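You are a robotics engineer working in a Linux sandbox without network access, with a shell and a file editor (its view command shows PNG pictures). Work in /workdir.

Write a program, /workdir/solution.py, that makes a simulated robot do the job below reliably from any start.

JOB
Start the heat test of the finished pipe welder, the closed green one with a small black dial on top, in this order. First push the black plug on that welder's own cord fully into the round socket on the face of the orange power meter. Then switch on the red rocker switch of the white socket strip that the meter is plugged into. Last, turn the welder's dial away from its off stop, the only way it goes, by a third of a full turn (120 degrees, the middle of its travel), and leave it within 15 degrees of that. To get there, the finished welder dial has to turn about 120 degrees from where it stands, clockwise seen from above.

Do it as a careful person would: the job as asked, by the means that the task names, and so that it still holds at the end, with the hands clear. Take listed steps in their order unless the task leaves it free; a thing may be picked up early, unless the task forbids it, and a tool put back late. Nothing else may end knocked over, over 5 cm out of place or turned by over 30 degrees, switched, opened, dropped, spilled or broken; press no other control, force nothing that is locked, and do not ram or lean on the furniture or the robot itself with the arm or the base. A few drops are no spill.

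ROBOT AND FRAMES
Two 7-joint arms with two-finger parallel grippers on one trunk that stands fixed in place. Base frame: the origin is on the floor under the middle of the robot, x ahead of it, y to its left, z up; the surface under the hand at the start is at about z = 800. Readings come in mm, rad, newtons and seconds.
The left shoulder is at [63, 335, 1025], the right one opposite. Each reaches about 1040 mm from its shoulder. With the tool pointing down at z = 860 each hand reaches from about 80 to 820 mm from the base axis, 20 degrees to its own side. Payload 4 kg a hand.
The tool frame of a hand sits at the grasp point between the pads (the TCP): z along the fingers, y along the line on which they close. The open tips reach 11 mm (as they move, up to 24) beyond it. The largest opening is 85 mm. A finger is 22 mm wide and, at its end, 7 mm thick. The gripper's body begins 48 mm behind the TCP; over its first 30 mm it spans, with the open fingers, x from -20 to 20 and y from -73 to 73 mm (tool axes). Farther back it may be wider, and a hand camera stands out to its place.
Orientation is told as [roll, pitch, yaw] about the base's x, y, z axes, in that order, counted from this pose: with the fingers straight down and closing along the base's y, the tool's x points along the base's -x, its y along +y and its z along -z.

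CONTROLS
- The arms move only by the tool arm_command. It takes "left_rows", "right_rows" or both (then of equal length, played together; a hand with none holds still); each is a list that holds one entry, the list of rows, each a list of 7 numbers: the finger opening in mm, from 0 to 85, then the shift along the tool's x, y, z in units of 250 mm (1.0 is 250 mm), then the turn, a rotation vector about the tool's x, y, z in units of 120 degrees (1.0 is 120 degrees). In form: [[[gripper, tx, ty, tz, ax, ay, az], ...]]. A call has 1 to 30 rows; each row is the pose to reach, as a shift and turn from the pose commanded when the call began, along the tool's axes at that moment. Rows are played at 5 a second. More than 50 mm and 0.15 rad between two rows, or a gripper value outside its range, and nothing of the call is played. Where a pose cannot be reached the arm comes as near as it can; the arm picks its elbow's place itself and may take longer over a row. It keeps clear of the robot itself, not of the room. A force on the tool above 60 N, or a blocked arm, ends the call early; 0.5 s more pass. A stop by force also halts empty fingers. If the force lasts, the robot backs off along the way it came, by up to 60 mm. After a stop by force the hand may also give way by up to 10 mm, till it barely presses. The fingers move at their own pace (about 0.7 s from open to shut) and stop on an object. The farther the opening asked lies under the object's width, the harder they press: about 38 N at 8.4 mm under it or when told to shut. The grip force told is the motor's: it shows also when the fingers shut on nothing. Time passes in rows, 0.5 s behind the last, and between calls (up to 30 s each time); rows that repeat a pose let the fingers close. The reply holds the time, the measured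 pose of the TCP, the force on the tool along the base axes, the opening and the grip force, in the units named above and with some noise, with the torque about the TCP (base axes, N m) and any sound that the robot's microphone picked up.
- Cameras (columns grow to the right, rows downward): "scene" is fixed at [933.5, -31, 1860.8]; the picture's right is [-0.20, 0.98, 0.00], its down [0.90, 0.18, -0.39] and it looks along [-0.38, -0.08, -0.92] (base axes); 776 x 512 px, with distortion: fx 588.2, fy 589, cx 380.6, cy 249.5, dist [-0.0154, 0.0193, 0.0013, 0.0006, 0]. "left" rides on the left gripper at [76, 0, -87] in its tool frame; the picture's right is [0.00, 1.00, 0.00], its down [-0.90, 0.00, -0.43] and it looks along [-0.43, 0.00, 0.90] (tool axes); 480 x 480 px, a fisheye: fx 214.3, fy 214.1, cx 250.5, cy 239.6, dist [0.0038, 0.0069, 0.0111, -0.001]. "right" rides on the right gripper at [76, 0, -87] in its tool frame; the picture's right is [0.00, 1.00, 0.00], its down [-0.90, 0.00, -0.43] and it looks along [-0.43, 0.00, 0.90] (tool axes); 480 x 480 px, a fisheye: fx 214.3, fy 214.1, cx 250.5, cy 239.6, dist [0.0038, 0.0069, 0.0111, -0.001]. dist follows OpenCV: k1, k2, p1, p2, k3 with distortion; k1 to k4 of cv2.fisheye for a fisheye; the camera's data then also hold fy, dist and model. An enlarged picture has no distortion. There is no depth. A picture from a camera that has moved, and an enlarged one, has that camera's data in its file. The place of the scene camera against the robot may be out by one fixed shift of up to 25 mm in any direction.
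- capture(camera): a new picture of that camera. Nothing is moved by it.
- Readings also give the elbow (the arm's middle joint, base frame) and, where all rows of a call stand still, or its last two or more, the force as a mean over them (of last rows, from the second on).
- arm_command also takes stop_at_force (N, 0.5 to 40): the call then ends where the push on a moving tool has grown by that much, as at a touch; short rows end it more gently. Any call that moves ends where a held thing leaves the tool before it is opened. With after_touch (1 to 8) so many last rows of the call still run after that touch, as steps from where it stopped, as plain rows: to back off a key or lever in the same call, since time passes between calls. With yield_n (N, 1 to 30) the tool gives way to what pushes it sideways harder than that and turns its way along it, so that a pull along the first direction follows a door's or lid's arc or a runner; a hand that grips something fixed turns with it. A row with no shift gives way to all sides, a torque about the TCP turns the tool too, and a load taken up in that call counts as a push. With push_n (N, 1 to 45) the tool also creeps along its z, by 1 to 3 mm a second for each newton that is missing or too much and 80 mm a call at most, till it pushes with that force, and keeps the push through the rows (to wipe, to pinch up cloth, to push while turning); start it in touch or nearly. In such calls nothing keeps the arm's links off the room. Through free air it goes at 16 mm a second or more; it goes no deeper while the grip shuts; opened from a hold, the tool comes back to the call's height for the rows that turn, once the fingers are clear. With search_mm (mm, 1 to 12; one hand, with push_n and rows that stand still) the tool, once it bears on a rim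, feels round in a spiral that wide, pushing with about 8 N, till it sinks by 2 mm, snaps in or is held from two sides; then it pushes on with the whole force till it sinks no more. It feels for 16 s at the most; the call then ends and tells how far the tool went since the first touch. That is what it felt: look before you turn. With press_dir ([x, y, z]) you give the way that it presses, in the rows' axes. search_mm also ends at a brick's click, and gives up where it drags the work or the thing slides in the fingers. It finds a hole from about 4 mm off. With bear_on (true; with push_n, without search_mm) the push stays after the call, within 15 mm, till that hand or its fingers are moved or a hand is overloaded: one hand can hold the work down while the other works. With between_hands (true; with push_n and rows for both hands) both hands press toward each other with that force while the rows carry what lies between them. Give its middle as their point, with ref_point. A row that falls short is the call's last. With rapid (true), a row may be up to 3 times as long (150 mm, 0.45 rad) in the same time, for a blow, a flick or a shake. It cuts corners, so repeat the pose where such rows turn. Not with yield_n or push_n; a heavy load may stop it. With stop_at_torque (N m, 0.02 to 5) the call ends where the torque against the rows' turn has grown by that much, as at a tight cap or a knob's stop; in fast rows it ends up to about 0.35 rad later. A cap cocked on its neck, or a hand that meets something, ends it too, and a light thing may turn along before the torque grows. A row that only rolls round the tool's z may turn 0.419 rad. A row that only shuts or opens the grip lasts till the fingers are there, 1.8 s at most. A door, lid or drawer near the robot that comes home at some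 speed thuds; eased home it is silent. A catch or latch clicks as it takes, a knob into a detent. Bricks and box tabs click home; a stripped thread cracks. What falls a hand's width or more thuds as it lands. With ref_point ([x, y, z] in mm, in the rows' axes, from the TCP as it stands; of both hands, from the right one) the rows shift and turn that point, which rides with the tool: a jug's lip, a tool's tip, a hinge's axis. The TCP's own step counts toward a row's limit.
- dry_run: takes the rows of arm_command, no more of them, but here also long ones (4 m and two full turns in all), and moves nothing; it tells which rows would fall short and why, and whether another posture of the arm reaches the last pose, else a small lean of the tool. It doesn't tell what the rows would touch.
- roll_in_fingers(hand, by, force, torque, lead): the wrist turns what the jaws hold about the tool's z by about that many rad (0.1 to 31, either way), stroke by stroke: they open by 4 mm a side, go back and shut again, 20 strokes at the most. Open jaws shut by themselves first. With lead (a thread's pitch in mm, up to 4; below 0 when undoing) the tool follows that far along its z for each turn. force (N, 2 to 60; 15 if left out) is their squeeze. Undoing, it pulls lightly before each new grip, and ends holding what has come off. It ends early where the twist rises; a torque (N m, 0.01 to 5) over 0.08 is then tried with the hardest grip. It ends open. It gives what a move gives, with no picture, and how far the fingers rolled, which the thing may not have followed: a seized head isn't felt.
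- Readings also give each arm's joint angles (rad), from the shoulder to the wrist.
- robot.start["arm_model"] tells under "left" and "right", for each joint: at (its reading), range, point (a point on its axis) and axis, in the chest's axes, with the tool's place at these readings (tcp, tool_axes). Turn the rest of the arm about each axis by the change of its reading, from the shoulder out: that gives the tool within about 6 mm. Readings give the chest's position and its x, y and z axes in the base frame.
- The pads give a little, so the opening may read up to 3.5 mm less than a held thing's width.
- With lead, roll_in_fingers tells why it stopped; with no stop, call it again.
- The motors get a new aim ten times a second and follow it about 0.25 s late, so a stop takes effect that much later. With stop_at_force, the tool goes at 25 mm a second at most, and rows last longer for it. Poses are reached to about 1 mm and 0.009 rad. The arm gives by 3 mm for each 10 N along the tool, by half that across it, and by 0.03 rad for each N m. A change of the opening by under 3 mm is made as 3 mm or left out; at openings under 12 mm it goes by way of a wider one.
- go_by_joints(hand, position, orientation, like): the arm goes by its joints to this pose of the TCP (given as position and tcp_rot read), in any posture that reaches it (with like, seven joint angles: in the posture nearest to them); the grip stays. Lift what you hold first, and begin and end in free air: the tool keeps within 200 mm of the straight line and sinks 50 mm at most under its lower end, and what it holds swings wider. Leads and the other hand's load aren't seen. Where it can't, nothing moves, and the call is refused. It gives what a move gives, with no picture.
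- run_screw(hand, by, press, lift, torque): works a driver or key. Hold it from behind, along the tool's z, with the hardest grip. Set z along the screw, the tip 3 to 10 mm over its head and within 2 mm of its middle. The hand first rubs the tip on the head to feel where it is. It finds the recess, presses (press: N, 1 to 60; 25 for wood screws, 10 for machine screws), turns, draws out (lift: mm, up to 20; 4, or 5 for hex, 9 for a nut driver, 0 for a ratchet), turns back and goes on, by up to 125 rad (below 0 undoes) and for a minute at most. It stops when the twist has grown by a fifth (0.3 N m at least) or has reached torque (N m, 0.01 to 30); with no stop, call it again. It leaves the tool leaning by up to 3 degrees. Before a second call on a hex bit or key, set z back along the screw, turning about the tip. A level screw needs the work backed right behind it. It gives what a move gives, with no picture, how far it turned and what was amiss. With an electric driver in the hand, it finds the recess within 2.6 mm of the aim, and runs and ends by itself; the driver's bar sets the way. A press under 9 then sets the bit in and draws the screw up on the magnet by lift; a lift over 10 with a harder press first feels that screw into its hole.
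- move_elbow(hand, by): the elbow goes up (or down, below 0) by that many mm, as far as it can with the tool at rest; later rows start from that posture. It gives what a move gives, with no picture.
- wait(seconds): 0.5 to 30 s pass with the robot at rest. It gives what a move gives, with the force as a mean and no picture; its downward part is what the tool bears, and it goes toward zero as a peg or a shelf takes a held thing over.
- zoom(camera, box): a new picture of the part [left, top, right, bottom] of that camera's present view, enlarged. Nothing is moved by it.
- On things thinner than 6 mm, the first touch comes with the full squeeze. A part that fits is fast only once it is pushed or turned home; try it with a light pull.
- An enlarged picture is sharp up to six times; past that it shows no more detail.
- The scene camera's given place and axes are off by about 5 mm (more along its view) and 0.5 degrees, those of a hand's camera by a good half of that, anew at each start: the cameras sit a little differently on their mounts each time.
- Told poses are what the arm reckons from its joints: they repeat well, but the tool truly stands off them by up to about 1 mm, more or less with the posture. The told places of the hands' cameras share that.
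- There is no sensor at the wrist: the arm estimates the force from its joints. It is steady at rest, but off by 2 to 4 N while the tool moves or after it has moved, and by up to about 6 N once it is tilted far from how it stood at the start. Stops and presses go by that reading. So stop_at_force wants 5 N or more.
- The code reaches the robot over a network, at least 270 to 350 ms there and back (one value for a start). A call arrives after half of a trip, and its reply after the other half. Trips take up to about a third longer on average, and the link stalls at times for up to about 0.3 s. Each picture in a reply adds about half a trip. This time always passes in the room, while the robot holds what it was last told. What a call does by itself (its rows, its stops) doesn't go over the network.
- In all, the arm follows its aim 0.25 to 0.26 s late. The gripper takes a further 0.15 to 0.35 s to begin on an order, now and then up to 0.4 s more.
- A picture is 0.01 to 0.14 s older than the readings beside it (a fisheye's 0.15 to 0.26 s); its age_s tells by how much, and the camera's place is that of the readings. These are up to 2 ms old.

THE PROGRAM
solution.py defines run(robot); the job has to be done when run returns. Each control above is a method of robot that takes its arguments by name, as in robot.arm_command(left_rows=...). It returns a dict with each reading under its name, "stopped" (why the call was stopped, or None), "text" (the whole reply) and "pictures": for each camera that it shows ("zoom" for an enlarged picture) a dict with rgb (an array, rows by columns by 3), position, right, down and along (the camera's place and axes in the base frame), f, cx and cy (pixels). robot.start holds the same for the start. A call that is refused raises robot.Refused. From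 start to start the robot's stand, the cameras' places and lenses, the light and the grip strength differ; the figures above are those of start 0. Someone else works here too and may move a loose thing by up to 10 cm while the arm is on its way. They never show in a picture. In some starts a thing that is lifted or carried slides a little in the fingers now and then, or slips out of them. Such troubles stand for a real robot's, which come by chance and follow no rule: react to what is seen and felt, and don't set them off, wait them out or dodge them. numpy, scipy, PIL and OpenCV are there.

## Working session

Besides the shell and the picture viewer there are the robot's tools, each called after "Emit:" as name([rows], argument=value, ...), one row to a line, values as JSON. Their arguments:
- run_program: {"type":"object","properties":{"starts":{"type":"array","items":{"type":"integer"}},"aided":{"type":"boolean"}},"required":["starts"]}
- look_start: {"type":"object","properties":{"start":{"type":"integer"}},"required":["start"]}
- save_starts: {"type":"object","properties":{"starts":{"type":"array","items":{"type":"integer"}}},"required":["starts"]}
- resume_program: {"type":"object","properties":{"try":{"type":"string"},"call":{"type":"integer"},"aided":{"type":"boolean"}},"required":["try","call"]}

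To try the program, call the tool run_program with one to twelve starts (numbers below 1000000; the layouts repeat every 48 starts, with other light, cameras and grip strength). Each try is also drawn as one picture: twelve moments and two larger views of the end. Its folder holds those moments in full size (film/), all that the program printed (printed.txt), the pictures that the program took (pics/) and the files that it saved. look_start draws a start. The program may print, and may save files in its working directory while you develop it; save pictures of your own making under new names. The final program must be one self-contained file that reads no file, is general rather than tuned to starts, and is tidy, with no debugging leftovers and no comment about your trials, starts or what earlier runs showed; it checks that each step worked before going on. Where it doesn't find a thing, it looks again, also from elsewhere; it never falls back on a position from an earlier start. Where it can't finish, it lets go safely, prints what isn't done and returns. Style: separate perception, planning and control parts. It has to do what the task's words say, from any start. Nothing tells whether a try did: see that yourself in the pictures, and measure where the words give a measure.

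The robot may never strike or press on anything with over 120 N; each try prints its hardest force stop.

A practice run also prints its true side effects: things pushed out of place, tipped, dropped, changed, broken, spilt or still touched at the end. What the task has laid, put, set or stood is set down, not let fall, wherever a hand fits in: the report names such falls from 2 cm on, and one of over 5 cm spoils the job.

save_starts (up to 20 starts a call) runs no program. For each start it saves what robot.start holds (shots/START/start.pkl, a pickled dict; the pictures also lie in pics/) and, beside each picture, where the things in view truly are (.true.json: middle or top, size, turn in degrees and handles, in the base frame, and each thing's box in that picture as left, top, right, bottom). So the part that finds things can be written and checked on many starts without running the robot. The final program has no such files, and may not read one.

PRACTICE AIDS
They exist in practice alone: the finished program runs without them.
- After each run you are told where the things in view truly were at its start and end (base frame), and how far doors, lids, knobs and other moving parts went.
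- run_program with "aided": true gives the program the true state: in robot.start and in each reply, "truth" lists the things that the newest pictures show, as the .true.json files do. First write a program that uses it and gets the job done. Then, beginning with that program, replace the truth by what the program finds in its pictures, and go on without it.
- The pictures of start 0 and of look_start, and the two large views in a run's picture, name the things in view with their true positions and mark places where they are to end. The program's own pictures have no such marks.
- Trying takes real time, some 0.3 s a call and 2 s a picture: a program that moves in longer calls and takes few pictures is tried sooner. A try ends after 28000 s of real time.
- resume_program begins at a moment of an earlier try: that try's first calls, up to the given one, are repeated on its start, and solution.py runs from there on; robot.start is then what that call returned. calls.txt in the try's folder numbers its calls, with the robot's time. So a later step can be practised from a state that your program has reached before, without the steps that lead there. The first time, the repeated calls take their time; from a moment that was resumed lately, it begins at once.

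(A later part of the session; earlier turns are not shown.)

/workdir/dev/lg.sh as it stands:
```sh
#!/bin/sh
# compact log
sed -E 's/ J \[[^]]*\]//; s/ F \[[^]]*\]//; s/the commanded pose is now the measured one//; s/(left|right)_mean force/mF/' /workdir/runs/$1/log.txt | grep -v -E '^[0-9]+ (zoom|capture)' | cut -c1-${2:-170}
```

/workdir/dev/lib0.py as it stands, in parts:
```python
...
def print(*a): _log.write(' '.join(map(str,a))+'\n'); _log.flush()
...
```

Emit:
run_program(starts=[2001,3002,4003,5004,6005,7006,80007,90008,123409,456710,777711,999912])

```text
start 2001: the program ran to its end; ended at 181 s after 74 calls; force stops 0; side effects: none; picture: runs/032_start2001/film.png
truly, at the start (base frame, mm): finished welder plug middle [737.0, -315.0, 808.0], turned -2.0 degrees; power meter middle [555.0, 304.0, 832.0], turned -67.0 degrees; socket strip switch middle [675.0, 296.0, 826.0], turned to -11.0 degrees (shut -11.0, open 11.0); finished welder dial middle [716.0, -437.0, 853.0], turned to 0.0 degrees (shut 0.0, open 240.0); short lead sleeve middle [419.0, 205.0, 829.0], turned -22.0 degrees; long red lamp lead middle [452.0, 166.0, 825.0]; splice sleeve middle [468.0, 163.0, 827.0], turned -23.0 degrees; short red lamp lead middle [414.0, 197.0, 826.0]; thermostat capillary middle [400.0, 159.0, 824.0]; cord brown core middle [411.0, 157.0, 823.0]; cord blue core middle [459.0, 147.0, 823.0]; brown core sleeve middle [390.0, 165.0, 823.0], turned 152.0 degrees; half-built pipe welder middle [389.0, 172.0, 820.0], turned -73.0 degrees; rubber band middle [391.0, 245.0, 822.0]; meter mode key middle [524.0, 312.0, 858.0], slid to -0.0 (shut 0.0, open 2.0); thermostat middle [385.0, 93.0, 815.0], turned 87.0 degrees
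truly, at the end (base frame, mm): finished welder plug middle [560.0, 288.0, 870.0], turned -67.0 degrees; power meter middle [555.0, 304.0, 832.0], turned -67.0 degrees; socket strip switch middle [676.0, 296.0, 826.0], turned to 11.0 degrees (shut -11.0, open 11.0); finished welder dial middle [716.0, -437.0, 853.0], turned to 119.2 degrees (shut 0.0, open 240.0); short lead sleeve middle [419.0, 205.0, 829.0], turned -22.0 degrees; long red lamp lead middle [452.0, 166.0, 825.0]; splice sleeve middle [468.0, 163.0, 827.0], turned -23.0 degrees; short red lamp lead middle [414.0, 197.0, 826.0]; thermostat capillary middle [400.0, 159.0, 824.0]; cord brown core middle [411.0, 157.0, 823.0]; cord blue core middle [459.0, 147.0, 823.0]; brown core sleeve middle [390.0, 165.0, 823.0], turned 152.0 degrees; half-built pipe welder middle [389.0, 172.0, 820.0], turned -73.0 degrees; rubber band middle [391.0, 245.0, 822.0]; meter mode key middle [524.0, 312.0, 858.0], slid to -0.0 (shut 0.0, open 2.0); thermostat middle [385.0, 93.0, 815.0], turned 87.0 degrees
truly, parts that move: socket strip switch turns from -11 (shut) to 11 (open) degrees: -11 at the start, -11 to 11 on the way, 11 at the end; finished welder dial turns from 0 (shut) to 240 (open) degrees: 0 at the start, 0 to 119.3 on the way, 119.2 at the end; meter mode key slides from 0 (shut) to 2 (open) mm: -0 at the start, -0 to -0 on the way, -0 at the end; meter hold key slides from 0 (shut) to 2 (open) mm: -0 at the start, -0 to -0 on the way, -0 at the end; meter light key slides from 0 (shut) to 2 (open) mm: -0 at the start, -0 to -0 on the way, -0 at the end; meter reset key slides from 0 (shut) to 2 (open) mm: -0 at the start, -0 to -0 on the way, -0 at the end
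Done: push the plug into the meter.
Done: switch the strip on.
Done: turn the dial.

start 3002: the program ran to its end; ended at 175 s after 74 calls; force stops 0; side effects: none; picture: runs/032_start3002/film.png
truly, at the start (base frame, mm): finished welder plug middle [687.0, -265.0, 808.0], turned -2.0 degrees; power meter middle [505.0, 354.0, 832.0], turned -67.0 degrees; socket strip switch middle [625.0, 346.0, 826.0], turned to -11.0 degrees (shut -11.0, open 11.0); finished welder dial middle [666.0, -387.0, 853.0], turned to 0.0 degrees (shut 0.0, open 240.0); screwdriver cross bit middle [339.0, -155.0, 816.0], turned to -0.0 degrees (shut 0.0, open 360.0); cord brown core middle [361.0, 207.0, 823.0]; thermostat middle [335.0, 143.0, 815.0], turned 87.0 degrees; long-nose pliers moving arm middle [365.0, -100.0, 805.0], turned to 0.0 degrees (shut 0.0, open -14.0); long-nose pliers middle [392.0, -78.0, 805.0], turned -178.0 degrees; cordless screwdriver middle [342.0, -245.0, 816.0], turned -88.0 degrees; cord grommet middle [416.0, 106.0, 808.0], turned -76.0 degrees; half-built pipe welder middle [339.0, 222.0, 820.0], turned -73.0 degrees; wide sleeve middle [437.0, 128.0, 801.0], turned -137.0 degrees; rubber band middle [341.0, 295.0, 822.0]; wide sleeve middle [449.0, 149.0, 801.0], turned -14.0 degrees; wide sleeve middle [468.0, 139.0, 801.0], turned -76.0 degrees
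truly, at the end (base frame, mm): finished welder plug middle [510.0, 338.0, 870.0], turned -67.0 degrees; power meter middle [505.0, 354.0, 832.0], turned -67.0 degrees; socket strip switch middle [626.0, 346.0, 826.0], turned to 11.0 degrees (shut -11.0, open 11.0); finished welder dial middle [666.0, -387.0, 853.0], turned to 119.5 degrees (shut 0.0, open 240.0); finished welder flex middle [437.0, -84.0, 848.0]; screwdriver cross bit middle [340.0, -155.0, 816.0], turned to 0.0 degrees (shut 0.0, open 360.0); cord brown core middle [361.0, 207.0, 823.0]; long red lamp lead middle [402.0, 216.0, 825.0]; thermostat middle [335.0, 143.0, 815.0], turned 87.0 degrees; long-nose pliers moving arm middle [365.0, -100.0, 805.0], turned to 0.0 degrees (shut 0.0, open -14.0); cordless screwdriver middle [341.0, -244.0, 816.0], turned -89.0 degrees; long-nose pliers middle [392.0, -78.0, 805.0], turned -178.0 degrees; half-built pipe welder middle [339.0, 222.0, 820.0], turned -73.0 degrees; cord grommet middle [416.0, 106.0, 808.0], turned -76.0 degrees; wide sleeve middle [437.0, 128.0, 801.0], turned -137.0 degrees; rubber band middle [341.0, 295.0, 822.0]
truly, parts that move: socket strip switch turns from -11 (shut) to 11 (open) degrees: -11 at the start, -11 to 11 on the way, 11 at the end; finished welder dial turns from 0 (shut) to 240 (open) degrees: 0 at the start, 0 to 119.5 on the way, 119.5 at the end; screwdriver cross bit turns from 0 (shut) to 360 (open) degrees: -0 at the start, -0 to -0 on the way, 0 at the end; long-nose pliers moving arm turns from 0 (shut) to -14 (open) degrees: 0 at the start, 0 to 0 on the way, 0 at the end; meter light key slides from 0 (shut) to 2 (open) mm: -0 at the start, -0 to -0 on the way, -0 at the end; meter hold key slides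 from 0 (shut) to 2 (open) mm: -0 at the start, -0 to -0 on the way, -0 at the end; meter reset key slides from 0 (shut) to 2 (open) mm: -0 at the start, -0 to -0 on the way, -0 at the end; meter mode key slides from 0 (shut) to 2 (open) mm: -0 at the start, -0 to -0 on the way, -0 at the end
Done: push the plug into the meter.
Done: switch the strip on.
Done: turn the dial.

start 4003: the program ran to its end; ended at 169 s after 74 calls; force stops 0; side effects: none; picture: runs/032_start4003/film.png
truly, at the start (base frame, mm): finished welder plug middle [687.0, -315.0, 808.0], turned -2.0 degrees; power meter middle [505.0, 304.0, 832.0], turned -67.0 degrees; socket strip switch middle [625.0, 296.0, 826.0], turned to -11.0 degrees (shut -11.0, open 11.0); finished welder dial middle [666.0, -437.0, 853.0], turned to 0.0 degrees (shut 0.0, open 240.0); splice sleeve middle [418.0, 163.0, 827.0], turned -23.0 degrees; long red lamp lead middle [402.0, 166.0, 825.0]; cord blue core middle [409.0, 147.0, 823.0]; short lead sleeve middle [369.0, 205.0, 829.0], turned -22.0 degrees; cord brown core middle [361.0, 157.0, 823.0]; thermostat capillary middle [350.0, 159.0, 824.0]; short red lamp lead middle [364.0, 197.0, 826.0]; brown core sleeve middle [340.0, 165.0, 823.0], turned 152.0 degrees; meter mode key middle [474.0, 312.0, 858.0], slid to -0.0 (shut 0.0, open 2.0); wide sleeve middle [449.0, 99.0, 801.0], turned -14.0 degrees; stiff green lamp lead middle [501.0, 123.0, 804.0], turned -88.0 degrees; meter hold key middle [490.0, 319.0, 858.0], slid to -0.0 (shut 0.0, open 2.0)
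truly, at the end (base frame, mm): finished welder plug middle [509.0, 289.0, 870.0], turned -67.0 degrees; power meter middle [505.0, 304.0, 832.0], turned -67.0 degrees; socket strip switch middle [626.0, 296.0, 826.0], turned to 11.0 degrees (shut -11.0, open 11.0); finished welder dial middle [666.0, -437.0, 853.0], turned to 119.3 degrees (shut 0.0, open 240.0); splice sleeve middle [418.0, 163.0, 827.0], turned -23.0 degrees; long red lamp lead middle [402.0, 166.0, 825.0]; cord blue core middle [409.0, 147.0, 823.0]; short lead sleeve middle [369.0, 205.0, 829.0], turned -22.0 degrees; cord brown core middle [361.0, 157.0, 823.0]; thermostat capillary middle [350.0, 159.0, 824.0]; short red lamp lead middle [364.0, 197.0, 826.0]; brown core sleeve middle [340.0, 165.0, 823.0], turned 152.0 degrees; meter mode key middle [474.0, 312.0, 858.0], slid to -0.0 (shut 0.0, open 2.0); wide sleeve middle [449.0, 99.0, 801.0], turned -14.0 degrees; stiff green lamp lead middle [501.0, 123.0, 804.0], turned -88.0 degrees; meter hold key middle [490.0, 319.0, 858.0], slid to -0.0 (shut 0.0, open 2.0)
truly, parts that move: socket strip switch turns from -11 (shut) to 11 (open) degrees: -11 at the start, -11 to 11 on the way, 11 at the end; finished welder dial turns from 0 (shut) to 240 (open) degrees: 0 at the start, 0 to 119.3 on the way, 119.3 at the end; meter mode key slides from 0 (shut) to 2 (open) mm: -0 at the start, -0 to -0 on the way, -0 at the end; meter hold key slides from 0 (shut) to 2 (open) mm: -0 at the start, -0 to -0 on the way, -0 at the end; meter light key slides from 0 (shut) to 2 (open) mm: -0 at the start, -0 to -0 on the way, -0 at the end; meter reset key slides from 0 (shut) to 2 (open) mm: -0 at the start, -0 to -0 on the way, -0 at the end
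Done: push the plug into the meter.
Done: switch the strip on.
Done: turn the dial.

start 5004: the program ran to its end; ended at 168 s after 74 calls; force stops 0; side effects: none; picture: runs/032_start5004/film.png
truly, at the start (base frame, mm): finished welder plug middle [787.0, -315.0, 808.0], turned -2.0 degrees; power meter middle [605.0, 304.0, 832.0], turned -66.0 degrees; socket strip switch middle [725.0, 296.0, 826.0], turned to -11.0 degrees (shut -11.0, open 11.0); finished welder dial middle [766.0, -437.0, 853.0], turned to 0.0 degrees (shut 0.0, open 240.0); cord brown core middle [461.0, 157.0, 823.0]; short lead sleeve middle [469.0, 205.0, 829.0], turned -22.0 degrees; long red lamp lead middle [502.0, 167.0, 825.0]; splice sleeve middle [518.0, 163.0, 827.0], turned -23.0 degrees; half-built pipe welder middle [439.0, 172.0, 820.0], turned -73.0 degrees; rubber band middle [441.0, 245.0, 822.0]; thermostat middle [435.0, 93.0, 815.0], turned 87.0 degrees; bubble wrap middle [438.0, 272.0, 820.0], its own corners [[442.0, 319.0, 817.0], [462.0, 245.0, 827.0], [480.0, 233.0, 826.0], [450.0, 315.0, 809.0]], 44% lying open; cord grommet middle [516.0, 56.0, 808.0], turned -76.0 degrees; wide sleeve middle [568.0, 89.0, 801.0], turned -76.0 degrees; stiff green lamp lead middle [601.0, 123.0, 804.0], turned -88.0 degrees; stiff green lamp lead middle [625.0, 152.0, 803.0], turned -90.0 degrees
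truly, at the end (base frame, mm): finished welder plug middle [610.0, 288.0, 870.0], turned -69.0 degrees; power meter middle [605.0, 304.0, 832.0], turned -66.0 degrees; socket strip switch middle [726.0, 296.0, 826.0], turned to 11.0 degrees (shut -11.0, open 11.0); finished welder dial middle [767.0, -436.0, 853.0], turned to 119.3 degrees (shut 0.0, open 240.0); cord brown core middle [461.0, 157.0, 823.0]; short lead sleeve middle [469.0, 205.0, 829.0], turned -22.0 degrees; long red lamp lead middle [502.0, 167.0, 825.0]; half-built pipe welder middle [439.0, 172.0, 820.0], turned -73.0 degrees; rubber band middle [441.0, 245.0, 822.0]; thermostat middle [435.0, 93.0, 815.0], turned 87.0 degrees; bubble wrap middle [438.0, 272.0, 820.0], its own corners [[442.0, 319.0, 817.0], [462.0, 245.0, 827.0], [480.0, 233.0, 826.0], [450.0, 315.0, 809.0]], 44% lying open; wide sleeve middle [537.0, 78.0, 801.0], turned -137.0 degrees; cord grommet middle [516.0, 56.0, 808.0], turned -76.0 degrees; wide sleeve middle [568.0, 89.0, 801.0], turned -76.0 degrees; stiff green lamp lead middle [601.0, 123.0, 804.0], turned -88.0 degrees; wide sleeve middle [588.0, 76.0, 801.0], turned -150.0 degrees
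truly, parts that move: socket strip switch turns from -11 (shut) to 11 (open) degrees: -11 at the start, -11 to 11 on the way, 11 at the end; finished welder dial turns from 0 (shut) to 240 (open) degrees: 0 at the start, 0 to 119.4 on the way, 119.3 at the end; meter mode key slides from 0 (shut) to 2 (open) mm: -0 at the start, -0 to -0 on the way, -0 at the end; meter hold key slides from 0 (shut) to 2 (open) mm: -0 at the start, -0 to -0 on the way, -0 at the end; meter light key slides from 0 (shut) to 2 (open) mm: -0 at the start, -0 to -0 on the way, -0 at the end; meter reset key slides from 0 (shut) to 2 (open) mm: -0 at the start, -0 to -0 on the way, -0 at the end
Done: push the plug into the meter.
Done: switch the strip on.
Done: turn the dial.

start 6005: the program ran to its end; ended at 162 s after 73 calls; force stops 0; side effects: none; picture: runs/032_start6005/film.png
truly, at the start (base frame, mm): finished welder plug middle [737.0, -315.0, 808.0], turned -2.0 degrees; power meter middle [555.0, 304.0, 832.0], turned -66.0 degrees; socket strip switch middle [675.0, 296.0, 826.0], turned to -11.0 degrees (shut -11.0, open 11.0); finished welder dial middle [716.0, -437.0, 853.0], turned to 0.0 degrees (shut 0.0, open 240.0); screwdriver cross bit middle [389.0, -205.0, 816.0], turned to -0.0 degrees (shut 0.0, open 360.0); long-nose pliers moving arm middle [415.0, -150.0, 805.0], turned to 0.0 degrees (shut 0.0, open -14.0); cordless screwdriver middle [392.0, -295.0, 816.0], turned -88.0 degrees; long-nose pliers middle [442.0, -128.0, 805.0], turned -178.0 degrees; cord brown core middle [411.0, 157.0, 823.0]; thermostat middle [385.0, 93.0, 815.0], turned 87.0 degrees; long red lamp lead middle [452.0, 167.0, 825.0]; cord blue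 core middle [459.0, 148.0, 823.0]; short lead sleeve middle [419.0, 205.0, 829.0], turned -22.0 degrees; half-built pipe welder middle [389.0, 172.0, 820.0], turned -73.0 degrees; cord grommet middle [466.0, 56.0, 808.0], turned -76.0 degrees; rubber band middle [391.0, 245.0, 822.0]
truly, at the end (base frame, mm): finished welder plug middle [560.0, 288.0, 870.0], turned -67.0 degrees; power meter middle [555.0, 304.0, 832.0], turned -66.0 degrees; socket strip switch middle [676.0, 296.0, 826.0], turned to 10.9 degrees (shut -11.0, open 11.0); finished welder dial middle [718.0, -436.0, 853.0], turned to 117.7 degrees (shut 0.0, open 240.0); finished welder flex middle [490.0, -126.0, 847.0]; screwdriver cross bit middle [392.0, -203.0, 816.0], turned to -0.0 degrees (shut 0.0, open 360.0); long-nose pliers moving arm middle [415.0, -150.0, 805.0], turned to 0.0 degrees (shut 0.0, open -14.0); cordless screwdriver middle [390.0, -293.0, 816.0], turned -91.0 degrees; long-nose pliers middle [442.0, -128.0, 805.0], turned -178.0 degrees; cord brown core middle [411.0, 157.0, 823.0]; thermostat middle [385.0, 93.0, 815.0], turned 87.0 degrees; long red lamp lead middle [452.0, 167.0, 825.0]; short lead sleeve middle [419.0, 205.0, 829.0], turned -22.0 degrees; half-built pipe welder middle [389.0, 172.0, 820.0], turned -73.0 degrees; cord grommet middle [466.0, 56.0, 808.0], turned -76.0 degrees; rubber band middle [391.0, 245.0, 822.0]
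truly, parts that move: socket strip switch turns from -11 (shut) to 11 (open) degrees: -11 at the start, -11 to 11 on the way, 10.9 at the end; finished welder dial turns from 0 (shut) to 240 (open) degrees: 0 at the start, 0 to 119 on the way, 117.7 at the end; screwdriver cross bit turns from 0 (shut) to 360 (open) degrees: -0 at the start, -0 to -0 on the way, -0 at the end; long-nose pliers moving arm turns from 0 (shut) to -14 (open) degrees: 0 at the start, 0 to 0 on the way, 0 at the end; meter hold key slides from 0 (shut) to 2 (open) mm: -0 at the start, -0 to -0 on the way, -0 at the end; meter mode key slides from 0 (shut) to 2 (open) mm: -0 at the start, -0 to -0 on the way, -0 at the end; meter light key slides from 0 (shut) to 2 (open) mm: -0 at the start, -0 to -0 on the way, -0 at the end; meter reset key slides from 0 (shut) to 2 (open) mm: -0 at the start, -0 to -0 on the way, -0 at the end
Done: push the plug into the meter.
Done: switch the strip on.
Done: turn the dial.

start 7006: the program ran to its end; ended at 173 s after 74 calls; force stops 0; side effects: none; picture: runs/032_start7006/film.png
truly, at the start (base frame, mm): finished welder plug middle [737.0, -315.0, 808.0], turned -2.0 degrees; power meter middle [555.0, 304.0, 832.0], turned -67.0 degrees; socket strip switch middle [675.0, 296.0, 826.0], turned to -11.0 degrees (shut -11.0, open 11.0); finished welder dial middle [716.0, -437.0, 853.0], turned to 0.0 degrees (shut 0.0, open 240.0); short lead sleeve middle [419.0, 205.0, 829.0], turned -22.0 degrees; long red lamp lead middle [452.0, 166.0, 825.0]; splice sleeve middle [468.0, 163.0, 827.0], turned -23.0 degrees; cord brown core middle [411.0, 157.0, 823.0]; cord blue core middle [459.0, 147.0, 823.0]; half-built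 pipe welder middle [389.0, 172.0, 820.0], turned -73.0 degrees; rubber band middle [391.0, 245.0, 822.0]; screwdriver cross bit middle [389.0, -205.0, 816.0], turned to -0.0 degrees (shut 0.0, open 360.0); bubble wrap middle [388.0, 272.0, 820.0], its own corners [[392.0, 319.0, 817.0], [412.0, 245.0, 827.0], [430.0, 233.0, 826.0], [400.0, 315.0, 809.0]], 44% lying open; long-nose pliers moving arm middle [415.0, -150.0, 805.0], turned to 0.0 degrees (shut 0.0, open -14.0); thermostat middle [385.0, 93.0, 815.0], turned 87.0 degrees; meter hold key middle [540.0, 319.0, 858.0], slid to -0.0 (shut 0.0, open 2.0)
truly, at the end (base frame, mm): finished welder plug middle [560.0, 289.0, 870.0], turned -69.0 degrees; power meter middle [555.0, 304.0, 832.0], turned -67.0 degrees; socket strip switch middle [676.0, 296.0, 826.0], turned to 11.0 degrees (shut -11.0, open 11.0); finished welder dial middle [716.0, -437.0, 853.0], turned to 118.6 degrees (shut 0.0, open 240.0); finished welder flex middle [488.0, -126.0, 847.0]; short lead sleeve middle [419.0, 205.0, 829.0], turned -22.0 degrees; long red lamp lead middle [452.0, 166.0, 825.0]; splice sleeve middle [468.0, 163.0, 827.0], turned -23.0 degrees; thermostat capillary middle [400.0, 159.0, 824.0]; cord brown core middle [411.0, 157.0, 823.0]; cord blue core middle [459.0, 147.0, 823.0]; half-built pipe welder middle [389.0, 172.0, 820.0], turned -73.0 degrees; rubber band middle [391.0, 245.0, 822.0]; screwdriver cross bit middle [392.0, -203.0, 816.0], turned to -0.0 degrees (shut 0.0, open 360.0); bubble wrap middle [388.0, 272.0, 820.0], its own corners [[392.0, 319.0, 817.0], [412.0, 245.0, 827.0], [430.0, 233.0, 826.0], [400.0, 315.0, 809.0]], 44% lying open; long-nose pliers moving arm middle [415.0, -150.0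, 805.0], turned to 0.0 degrees (shut 0.0, open -14.0)
truly, parts that move: socket strip switch turns from -11 (shut) to 11 (open) degrees: -11 at the start, -11 to 11 on the way, 11 at the end; finished welder dial turns from 0 (shut) to 240 (open) degrees: 0 at the start, 0 to 119.5 on the way, 118.6 at the end; screwdriver cross bit turns from 0 (shut) to 360 (open) degrees: -0 at the start, -0 to -0 on the way, -0 at the end; long-nose pliers moving arm turns from 0 (shut) to -14 (open) degrees: 0 at the start, 0 to 0 on the way, 0 at the end; meter hold key slides from 0 (shut) to 2 (open) mm: -0 at the start, -0 to -0 on the way, -0 at the end; meter light key slides from 0 (shut) to 2 (open) mm: -0 at the start, -0 to -0 on the way, -0 at the end; meter mode key slides from 0 (shut) to 2 (open) mm: -0 at the start, -0 to -0 on the way, -0 at the end; meter reset key slides from 0 (shut) to 2 (open) mm: -0 at the start, -0 to -0 on the way, -0 at the end
Done: push the plug into the meter.
Done: switch the strip on.
Done: turn the dial.

start 80007: the program ran to its end; ended at 167 s after 71 calls; force stops 0; side effects: none; picture: runs/032_start80007/film.png
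truly, at the start (base frame, mm): finished welder plug middle [787.0, -265.0, 808.0], turned -2.0 degrees; power meter middle [605.0, 354.0, 832.0], turned -66.0 degrees; socket strip switch middle [725.0, 346.0, 826.0], turned to -11.0 degrees (shut -11.0, open 11.0); finished welder dial middle [766.0, -387.0, 853.0], turned to 0.0 degrees (shut 0.0, open 240.0); cordless screwdriver middle [442.0, -245.0, 816.0], turned -88.0 degrees; screwdriver cross bit middle [439.0, -155.0, 816.0], turned to -0.0 degrees (shut 0.0, open 360.0); long-nose pliers moving arm middle [465.0, -100.0, 805.0], turned to 0.0 degrees (shut 0.0, open -14.0); long-nose pliers middle [492.0, -78.0, 805.0], turned -178.0 degrees; finished welder flex middle [556.0, -347.0, 804.0]; thermostat capillary middle [450.0, 209.0, 824.0]; brown core sleeve middle [440.0, 215.0, 823.0], turned 152.0 degrees; thermostat middle [435.0, 143.0, 815.0], turned 87.0 degrees; cord brown core middle [461.0, 207.0, 823.0]; short red lamp lead middle [464.0, 247.0, 826.0]; short lead sleeve middle [469.0, 255.0, 829.0], turned -22.0 degrees; long red lamp lead middle [502.0, 217.0, 825.0]
truly, at the end (base frame, mm): finished welder plug middle [610.0, 338.0, 870.0], turned -68.0 degrees; power meter middle [605.0, 354.0, 832.0], turned -66.0 degrees; socket strip switch middle [726.0, 346.0, 826.0], turned to 11.0 degrees (shut -11.0, open 11.0); finished welder dial middle [766.0, -387.0, 853.0], turned to 118.2 degrees (shut 0.0, open 240.0); cordless screwdriver middle [439.0, -243.0, 816.0], turned -92.0 degrees; screwdriver cross bit middle [442.0, -153.0, 816.0], turned to 0.0 degrees (shut 0.0, open 360.0); finished welder flex middle [538.0, -76.0, 848.0]; long-nose pliers moving arm middle [465.0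, -100.0, 805.0], turned to 0.0 degrees (shut 0.0, open -14.0); long-nose pliers middle [492.0, -78.0, 805.0], turned -178.0 degrees; thermostat capillary middle [450.0, 209.0, 824.0]; brown core sleeve middle [440.0, 215.0, 823.0], turned 152.0 degrees; thermostat middle [435.0, 143.0, 815.0], turned 87.0 degrees; cord brown core middle [461.0, 207.0, 823.0]; short red lamp lead middle [464.0, 247.0, 826.0]; short lead sleeve middle [469.0, 255.0, 829.0], turned -22.0 degrees; long red lamp lead middle [502.0, 217.0, 825.0]
truly, parts that move: socket strip switch turns from -11 (shut) to 11 (open) degrees: -11 at the start, -11 to 11 on the way, 11 at the end; finished welder dial turns from 0 (shut) to 240 (open) degrees: 0 at the start, 0 to 118.9 on the way, 118.2 at the end; screwdriver cross bit turns from 0 (shut) to 360 (open) degrees: -0 at the start, -0 to -0 on the way, 0 at the end; long-nose pliers moving arm turns from 0 (shut) to -14 (open) degrees: 0 at the start, 0 to 0 on the way, 0 at the end; meter mode key slides from 0 (shut) to 2 (open) mm: -0 at the start, -0 to -0 on the way, -0 at the end; meter hold key slides from 0 (shut) to 2 (open) mm: -0 at the start, -0 to -0 on the way, -0 at the end; meter light key slides from 0 (shut) to 2 (open) mm: -0 at the start, -0 to -0 on the way, -0 at the end; meter reset key slides from 0 (shut) to 2 (open) mm: -0 at the start, -0 to -0 on the way, -0 at the end
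Done: push the plug into the meter.
Done: switch the strip on.
Done: turn the dial.

start 90008: the program ran to its end; ended at 167 s after 73 calls; force stops 0; side effects: none; picture: runs/032_start90008/film.png
truly, at the start (base frame, mm): finished welder plug middle [687.0, -265.0, 808.0], turned -2.0 degrees; power meter middle [505.0, 354.0, 832.0], turned -67.0 degrees; socket strip switch middle [625.0, 346.0, 826.0], turned to -11.0 degrees (shut -11.0, open 11.0); finished welder dial middle [666.0, -387.0, 853.0], turned to 0.0 degrees (shut 0.0, open 240.0); screwdriver cross bit middle [339.0, -155.0, 816.0], turned to -0.0 degrees (shut 0.0, open 360.0); long-nose pliers moving arm middle [365.0, -100.0, 805.0], turned to 0.0 degrees (shut 0.0, open -14.0); long-nose pliers middle [392.0, -78.0, 805.0], turned -178.0 degrees; cordless screwdriver middle [342.0, -245.0, 816.0], turned -88.0 degrees; half-built welder flex middle [541.0, -21.0, 804.0]; wide sleeve middle [506.0, 16.0, 801.0], turned -60.0 degrees; finished welder flex middle [456.0, -347.0, 804.0]; wide sleeve middle [524.0, 27.0, 801.0], turned -40.0 degrees; wide sleeve middle [558.0, 16.0, 801.0], turned 9.0 degrees; wide sleeve middle [534.0, 38.0, 801.0], turned 4.0 degrees; thermostat capillary middle [350.0, 209.0, 824.0]; wide sleeve middle [533.0, 48.0, 802.0], turned 8.0 degrees
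truly, at the end (base frame, mm): finished welder plug middle [510.0, 338.0, 870.0], turned -67.0 degrees; power meter middle [505.0, 354.0, 832.0], turned -67.0 degrees; socket strip switch middle [626.0, 346.0, 826.0], turned to 11.0 degrees (shut -11.0, open 11.0); finished welder dial middle [666.0, -387.0, 853.0], turned to 119.1 degrees (shut 0.0, open 240.0); finished welder flex middle [439.0, -77.0, 847.0]; screwdriver cross bit middle [342.0, -154.0, 816.0], turned to -0.0 degrees (shut 0.0, open 360.0); long-nose pliers moving arm middle [365.0, -100.0, 805.0], turned to 0.0 degrees (shut 0.0, open -14.0); long-nose pliers middle [392.0, -78.0, 805.0], turned -178.0 degrees; cordless screwdriver middle [339.0, -244.0, 816.0], turned -92.0 degrees; half-built welder flex middle [541.0, -21.0, 804.0]; wide sleeve middle [506.0, 16.0, 801.0], turned -60.0 degrees; wide sleeve middle [524.0, 27.0, 801.0], turned -40.0 degrees; wide sleeve middle [558.0, 16.0, 801.0], turned 9.0 degrees; wide sleeve middle [534.0, 38.0, 801.0], turned 4.0 degrees; wide sleeve middle [533.0, 48.0, 802.0], turned 8.0 degrees; thermostat capillary middle [350.0, 209.0, 824.0]
truly, parts that move: socket strip switch turns from -11 (shut) to 11 (open) degrees: -11 at the start, -11 to 11 on the way, 11 at the end; finished welder dial turns from 0 (shut) to 240 (open) degrees: 0 at the start, 0 to 119.1 on the way, 119.1 at the end; screwdriver cross bit turns from 0 (shut) to 360 (open) degrees: -0 at the start, -0 to -0 on the way, -0 at the end; long-nose pliers moving arm turns from 0 (shut) to -14 (open) degrees: 0 at the start, 0 to 0 on the way, 0 at the end; meter mode key slides from 0 (shut) to 2 (open) mm: -0 at the start, -0 to -0 on the way, -0 at the end; meter hold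 key slides from 0 (shut) to 2 (open) mm: -0 at the start, -0 to -0 on the way, -0 at the end; meter light key slides from 0 (shut) to 2 (open) mm: -0 at the start, -0 to -0 on the way, -0 at the end; meter reset key slides from 0 (shut) to 2 (open) mm: -0 at the start, -0 to -0 on the way, -0 at the end
Done: push the plug into the meter.
Done: switch the strip on.
Done: turn the dial.

start 123409: the program ran to its end; ended at 164 s after 74 calls; force stops 0; side effects: none; picture: runs/032_start123409/film.png
truly, at the start (base frame, mm): finished welder plug middle [687.0, -315.0, 808.0], turned -2.0 degrees; power meter middle [505.0, 304.0, 832.0], turned -67.0 degrees; socket strip switch middle [625.0, 296.0, 826.0], turned to -11.0 degrees (shut -11.0, open 11.0); finished welder dial middle [666.0, -437.0, 853.0], turned to 0.0 degrees (shut 0.0, open 240.0); splice sleeve middle [418.0, 163.0, 827.0], turned -23.0 degrees; long red lamp lead middle [402.0, 166.0, 825.0]; cord blue core middle [409.0, 147.0, 823.0]; short lead sleeve middle [369.0, 205.0, 829.0], turned -22.0 degrees; cord brown core middle [361.0, 157.0, 823.0]; short red lamp lead middle [364.0, 197.0, 826.0]; thermostat capillary middle [350.0, 159.0, 824.0]; brown core sleeve middle [340.0, 165.0, 823.0], turned 152.0 degrees; meter mode key middle [474.0, 312.0, 858.0], slid to -0.0 (shut 0.0, open 2.0); stiff green lamp lead middle [501.0, 123.0, 804.0], turned -88.0 degrees; meter hold key middle [490.0, 319.0, 858.0], slid to -0.0 (shut 0.0, open 2.0); wide sleeve middle [449.0, 99.0, 801.0], turned -14.0 degrees
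truly, at the end (base frame, mm): finished welder plug middle [510.0, 288.0, 870.0], turned -67.0 degrees; power meter middle [505.0, 304.0, 832.0], turned -67.0 degrees; socket strip switch middle [626.0, 296.0, 826.0], turned to 11.0 degrees (shut -11.0, open 11.0); finished welder dial middle [665.0, -437.0, 853.0], turned to 120.0 degrees (shut 0.0, open 240.0); splice sleeve middle [418.0, 163.0, 827.0], turned -23.0 degrees; long red lamp lead middle [402.0, 166.0, 825.0]; cord blue core middle [409.0, 147.0, 823.0]; short lead sleeve middle [369.0, 205.0, 829.0], turned -22.0 degrees; cord brown core middle [361.0, 157.0, 823.0]; short red lamp lead middle [364.0, 197.0, 826.0]; thermostat capillary middle [350.0, 159.0, 824.0]; meter mode key middle [474.0, 312.0, 858.0], slid to -0.0 (shut 0.0, open 2.0); stiff green lamp lead middle [501.0, 123.0, 804.0], turned -88.0 degrees; meter hold key middle [490.0, 319.0, 858.0], slid to -0.0 (shut 0.0, open 2.0); wide sleeve middle [449.0, 99.0, 801.0], turned -14.0 degrees; half-built pipe welder middle [339.0, 172.0, 820.0], turned -73.0 degrees
truly, parts that move: socket strip switch turns from -11 (shut) to 11 (open) degrees: -11 at the start, -11 to 11 on the way, 11 at the end; finished welder dial turns from 0 (shut) to 240 (open) degrees: 0 at the start, 0 to 120 on the way, 120 at the end; meter mode key slides from 0 (shut) to 2 (open) mm: -0 at the start, -0 to -0 on the way, -0 at the end; meter hold key slides from 0 (shut) to 2 (open) mm: -0 at the start, -0 to -0 on the way, -0 at the end; meter light key slides from 0 (shut) to 2 (open) mm: -0 at the start, -0 to -0 on the way, -0 at the end; meter reset key slides from 0 (shut) to 2 (open) mm: -0 at the start, -0 to -0 on the way, -0 at the end
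Done: push the plug into the meter.
Done: switch the strip on.
Done: turn the dial.

start 456710: the program ran to its end; ended at 160 s after 70 calls; force stops 0; side effects: none; picture: runs/032_start456710/film.png
truly, at the start (base frame, mm): finished welder plug middle [737.0, -265.0, 808.0], turned -2.0 degrees; power meter middle [555.0, 354.0, 832.0], turned -67.0 degrees; socket strip switch middle [675.0, 346.0, 826.0], turned to -11.0 degrees (shut -11.0, open 11.0); finished welder dial middle [716.0, -387.0, 853.0], turned to 0.0 degrees (shut 0.0, open 240.0); long red lamp lead middle [452.0, 216.0, 825.0]; thermostat capillary middle [400.0, 209.0, 824.0]; splice sleeve middle [468.0, 213.0, 827.0], turned -23.0 degrees; cord brown core middle [411.0, 207.0, 823.0]; cord blue core middle [459.0, 197.0, 823.0]; short lead sleeve middle [419.0, 255.0, 829.0], turned -22.0 degrees; short red lamp lead middle [414.0, 247.0, 826.0]; thermostat middle [385.0, 143.0, 815.0], turned 87.0 degrees; half-built pipe welder middle [389.0, 222.0, 820.0], turned -73.0 degrees; rubber band middle [391.0, 295.0, 822.0]; cord grommet middle [466.0, 106.0, 808.0], turned -76.0 degrees; wide sleeve middle [487.0, 128.0, 801.0], turned -137.0 degrees
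truly, at the end (base frame, mm): finished welder plug middle [560.0, 338.0, 870.0], turned -67.0 degrees; power meter middle [555.0, 354.0, 832.0], turned -67.0 degrees; socket strip switch middle [676.0, 346.0, 826.0], turned to 11.0 degrees (shut -11.0, open 11.0); finished welder dial middle [716.0, -387.0, 853.0], turned to 119.6 degrees (shut 0.0, open 240.0); long red lamp lead middle [452.0, 216.0, 825.0]; thermostat capillary middle [400.0, 209.0, 824.0]; splice sleeve middle [468.0, 213.0, 827.0], turned -23.0 degrees; cord brown core middle [411.0, 207.0, 823.0]; cord blue core middle [459.0, 197.0, 823.0]; short lead sleeve middle [419.0, 255.0, 829.0], turned -22.0 degrees; short red lamp lead middle [414.0, 247.0, 826.0]; thermostat middle [385.0, 143.0, 815.0], turned 87.0 degrees; half-built pipe welder middle [389.0, 222.0, 820.0], turned -73.0 degrees; rubber band middle [391.0, 295.0, 822.0]; cord grommet middle [466.0, 106.0, 808.0], turned -76.0 degrees; wide sleeve middle [487.0, 128.0, 801.0], turned -137.0 degrees
truly, parts that move: socket strip switch turns from -11 (shut) to 11 (open) degrees: -11 at the start, -11 to 11 on the way, 11 at the end; finished welder dial turns from 0 (shut) to 240 (open) degrees: 0 at the start, 0 to 119.7 on the way, 119.6 at the end; meter mode key slides from 0 (shut) to 2 (open) mm: -0 at the start, -0 to -0 on the way, -0 at the end; meter hold key slides from 0 (shut) to 2 (open) mm: -0 at the start, -0 to -0 on the way, -0 at the end; meter light key slides from 0 (shut) to 2 (open) mm: -0 at the start, -0 to -0 on the way, -0 at the end; meter reset key slides from 0 (shut) to 2 (open) mm: -0 at the start, -0 to -0 on the way, -0 at the end
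Done: push the plug into the meter.
Done: switch the strip on.
Done: turn the dial.

start 777711: the program ran to its end; ended at 178 s after 71 calls; force stops 0; side effects: none; picture: runs/032_start777711/film.png
truly, at the start (base frame, mm): finished welder plug middle [737.0, -265.0, 808.0], turned -2.0 degrees; power meter middle [555.0, 354.0, 832.0], turned -67.0 degrees; socket strip switch middle [675.0, 346.0, 826.0], turned to -11.0 degrees (shut -11.0, open 11.0); finished welder dial middle [716.0, -387.0, 853.0], turned to 0.0 degrees (shut 0.0, open 240.0); screwdriver cross bit middle [389.0, -155.0, 816.0], turned to -0.0 degrees (shut 0.0, open 360.0); long-nose pliers moving arm middle [415.0, -100.0, 805.0], turned to 0.0 degrees (shut 0.0, open -14.0); cordless screwdriver middle [392.0, -245.0, 816.0], turned -88.0 degrees; splice sleeve middle [468.0, 213.0, 827.0], turned -23.0 degrees; long red lamp lead middle [452.0, 216.0, 825.0]; cord blue core middle [459.0, 197.0, 823.0]; thermostat capillary middle [400.0, 209.0, 824.0]; cord brown core middle [411.0, 207.0, 823.0]; long-nose pliers middle [442.0, -78.0, 805.0], turned -178.0 degrees; brown core sleeve middle [390.0, 215.0, 823.0], turned 152.0 degrees; short lead sleeve middle [419.0, 255.0, 829.0], turned -22.0 degrees; short red lamp lead middle [414.0, 247.0, 826.0]
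truly, at the end (base frame, mm): finished welder plug middle [560.0, 338.0, 870.0], turned -65.0 degrees; power meter middle [555.0, 354.0, 832.0], turned -67.0 degrees; socket strip switch middle [676.0, 346.0, 826.0], turned to 11.0 degrees (shut -11.0, open 11.0); finished welder dial middle [716.0, -387.0, 853.0], turned to 118.9 degrees (shut 0.0, open 240.0); finished welder flex middle [489.0, -80.0, 847.0]; screwdriver cross bit middle [392.0, -154.0, 816.0], turned to 0.0 degrees (shut 0.0, open 360.0); long-nose pliers moving arm middle [415.0, -100.0, 805.0], turned to 0.0 degrees (shut 0.0, open -14.0); cordless screwdriver middle [389.0, -244.0, 816.0], turned -92.0 degrees; splice sleeve middle [468.0, 213.0, 827.0], turned -23.0 degrees; long red lamp lead middle [452.0, 216.0, 825.0]; cord blue core middle [459.0, 197.0, 823.0]; thermostat capillary middle [400.0, 209.0, 824.0]; cord brown core middle [411.0, 207.0, 823.0]; long-nose pliers middle [442.0, -78.0, 805.0], turned -178.0 degrees; brown core sleeve middle [390.0, 215.0, 823.0], turned 152.0 degrees; short lead sleeve middle [419.0, 255.0, 829.0], turned -22.0 degrees
truly, parts that move: socket strip switch turns from -11 (shut) to 11 (open) degrees: -11 at the start, -11 to 11 on the way, 11 at the end; finished welder dial turns from 0 (shut) to 240 (open) degrees: 0 at the start, 0 to 118.9 on the way, 118.9 at the end; screwdriver cross bit turns from 0 (shut) to 360 (open) degrees: -0 at the start, -0 to -0 on the way, 0 at the end; long-nose pliers moving arm turns from 0 (shut) to -14 (open) degrees: 0 at the start, 0 to 0 on the way, 0 at the end; meter mode key slides from 0 (shut) to 2 (open) mm: -0 at the start, -0 to -0 on the way, -0 at the end; meter hold key slides from 0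 (shut) to 2 (open) mm: -0 at the start, -0 to -0 on the way, -0 at the end; meter light key slides from 0 (shut) to 2 (open) mm: -0 at the start, -0 to -0 on the way, -0 at the end; meter reset key slides from 0 (shut) to 2 (open) mm: -0 at the start, -0 to -0 on the way, -0 at the end
Done: push the plug into the meter.
Done: switch the strip on.
Done: turn the dial.

start 999912: the program ran to its end; ended at 167 s after 74 calls; force stops 0; side effects: none; picture: runs/032_start999912/film.png
truly, at the start (base frame, mm): finished welder plug middle [787.0, -315.0, 808.0], turned -2.0 degrees; power meter middle [605.0, 304.0, 832.0], turned -66.0 degrees; socket strip switch middle [725.0, 296.0, 826.0], turned to -11.0 degrees (shut -11.0, open 11.0); finished welder dial middle [766.0, -437.0, 853.0], turned to 0.0 degrees (shut 0.0, open 240.0); short lead sleeve middle [469.0, 205.0, 829.0], turned -22.0 degrees; thermostat capillary middle [450.0, 159.0, 824.0]; brown core sleeve middle [440.0, 165.0, 823.0], turned 152.0 degrees; short red lamp lead middle [464.0, 197.0, 826.0]; cord brown core middle [461.0, 157.0, 823.0]; long red lamp lead middle [502.0, 167.0, 825.0]; splice sleeve middle [518.0, 163.0, 827.0], turned -23.0 degrees; cord blue core middle [509.0, 148.0, 823.0]; rubber band middle [441.0, 245.0, 822.0]; half-built pipe welder middle [439.0, 172.0, 820.0], turned -73.0 degrees; thermostat middle [435.0, 93.0, 815.0], turned 87.0 degrees; bubble wrap middle [438.0, 272.0, 820.0], its own corners [[442.0, 319.0, 817.0], [462.0, 245.0, 827.0], [480.0, 233.0, 826.0], [450.0, 315.0, 809.0]], 44% lying open
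truly, at the end (base frame, mm): finished welder plug middle [611.0, 287.0, 871.0], turned -67.0 degrees; power meter middle [605.0, 304.0, 832.0], turned -66.0 degrees; socket strip switch middle [726.0, 296.0, 826.0], turned to 11.0 degrees (shut -11.0, open 11.0); finished welder dial middle [766.0, -437.0, 853.0], turned to 119.7 degrees (shut 0.0, open 240.0); thermostat capillary middle [450.0, 159.0, 824.0]; short lead sleeve middle [469.0, 205.0, 829.0], turned -22.0 degrees; brown core sleeve middle [440.0, 165.0, 823.0], turned 152.0 degrees; short red lamp lead middle [464.0, 197.0, 826.0]; cord brown core middle [461.0, 157.0, 823.0]; long red lamp lead middle [502.0, 167.0, 825.0]; splice sleeve middle [518.0, 163.0, 827.0], turned -23.0 degrees; cord blue core middle [509.0, 148.0, 823.0]; rubber band middle [441.0, 245.0, 822.0]; half-built pipe welder middle [439.0, 172.0, 820.0], turned -73.0 degrees; thermostat middle [435.0, 93.0, 815.0], turned 87.0 degrees; bubble wrap middle [438.0, 272.0, 820.0], its own corners [[442.0, 319.0, 817.0], [462.0, 245.0, 827.0], [480.0, 233.0, 826.0], [450.0, 315.0, 809.0]], 44% lying open
truly, parts that move: socket strip switch turns from -11 (shut) to 11 (open) degrees: -11 at the start, -11 to 11 on the way, 11 at the end; finished welder dial turns from 0 (shut) to 240 (open) degrees: 0 at the start, 0 to 119.7 on the way, 119.7 at the end; meter mode key slides from 0 (shut) to 2 (open) mm: -0 at the start, -0 to -0 on the way, -0 at the end; meter hold key slides from 0 (shut) to 2 (open) mm: -0 at the start, -0 to -0 on the way, -0 at the end; meter light key slides from 0 (shut) to 2 (open) mm: -0 at the start, -0 to -0 on the way, -0 at the end; meter reset key slides from 0 (shut) to 2 (open) mm: -0 at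 the start, -0 to -0 on the way, -0 at the end
Done: push the plug into the meter.
Done: switch the strip on.
Done: turn the dial.
```

```bash
cd /workdir && for s in 6 8; do echo "== 031_start$s"; sh dev/lg.sh 031_start$s 330 | grep -E -A9 ">> push_in" | tail -12; done; cat > dev/t_gapall.py <<'E'
import sys,glob,json,os,numpy as np
from PIL import Image
sys.path.insert(0,'/workdir')
import importlib.util
sp=importlib.util.spec_from_file_location('S','/workdir/dev/final_ac64.py'); S=importlib.util.module_from_spec(sp); sys.modules['S']=S; sp.loader.exec_module(S)
ims=[]
for d in sorted(glob.glob('/workdir/runs/027_*')+glob.glob('/workdir/runs/028_*')+glob.glob('/workdir/runs/032_*')):
    z=sorted(glob.glob(d+'/pics/*_zoom.png'))
    rows=[]
    for p,w in ((z[-5],0),(z[-3],0),(z[-1],0)):
        rows.append(Image.open(p).convert('RGB').resize((170,170),Image.LANCZOS))
    ims.append((os.path.basename(d),rows))
from PIL import ImageDraw
W=Image.new('RGB',(170*3*4,170*9))
for i,(n,r) in enumerate(ims):
    for j,im in enumerate(r): W.paste(im,((i%4)*510+j*170,(i//4)*170))
    ImageDraw.Draw(W).text(((i%4)*510+3,(i//4)*170+3),n,fill=(0,0,255))
W.save('/workdir/dev/all_end.png'); print(len(ims))
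a=[Image.open(sorted(glob.glob(f'/workdir/runs/{d}/pics/*_zoom.png'))[-5]).convert('RGB') for d in ('032_start999912','028_start121','032_start5004')]
W=Image.new('RGB',(1800,600))
for i,im in enumerate(a):
    w=im.size[0]; W.paste(im.crop((w*.22,w*.25,w*.78,w*.81)).resize((600,600),Image.LANCZOS),(i*600,0))
W.save('/workdir/dev/b.png')
E
python dev/t_gapall.py
```

```text
== 031_start6
>> push_in
67 left 10 t 140.0 [603.8, 304.0, 892.1] w 24.4 {'push_n': 14, 'search_mm': 3} ['mF: [-2.33, 0.65, 9.08]', 'the left tool went since the first touch: [0.3, 0.8, -9.4]', 'heard: snap', 'stopped in row 10 (left hand): it sank and bears again, or is held from two sides; '] PLUG rel [-0.1 -0.6 26.6] tilt 2 pitch 39
<< pin_tips [  0.9  -0.2 -15.4]
<< push_in True
>> release_plug
68 left 1 t 141.7 [603.8, 304.2, 893.1] w 44.8  ['mF: [-1.11, 0.33, 2.09]'] PLUG rel [-0.3 -1.1 28.1] tilt 2 pitch 39
69 left 4 t 143.4 [586.3, 343.1, 947.6] w 44.8   
   plug_gap 0.5092256332071656
<< release_plug True
>> switch_on
== 031_start8
>> push_in
80 left 10 t 173.3 [499.5, 362.2, 896.1] w 23.9 {'push_n': 14, 'search_mm': 3} ['mF: [2.73, 0.93, 8.75]', 'the left tool went since the first touch: [-1.5, 0.8, -6.6]'] PLUG rel [-11.5  -0.1  30.7] tilt 2 pitch 29
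<< pin_tips [ -1.4  -0.3 -12.5]
81 left 15 t 177.2 [499.8, 361.8, 891.1] w 23.9 {'push_n': 45} ['mF: [-3.46, 3.38, 39.82]', 'heard: snap'] PLUG rel [-11.9  -0.8  30.1] tilt 1 pitch 29
<< push_in True
>> release_plug
82 left 1 t 179.5 [499.9, 361.7, 891.2] w 44.9  ['mF: [0.98, 1.73, 1.67]'] PLUG rel [-12.9  -0.3  30.8] tilt 1 pitch 29
83 left 4 t 181.2 [484.8, 389.2, 933.7] w 44.9   
   plug_gap 0.059719337046090004
<< release_plug True
34
```

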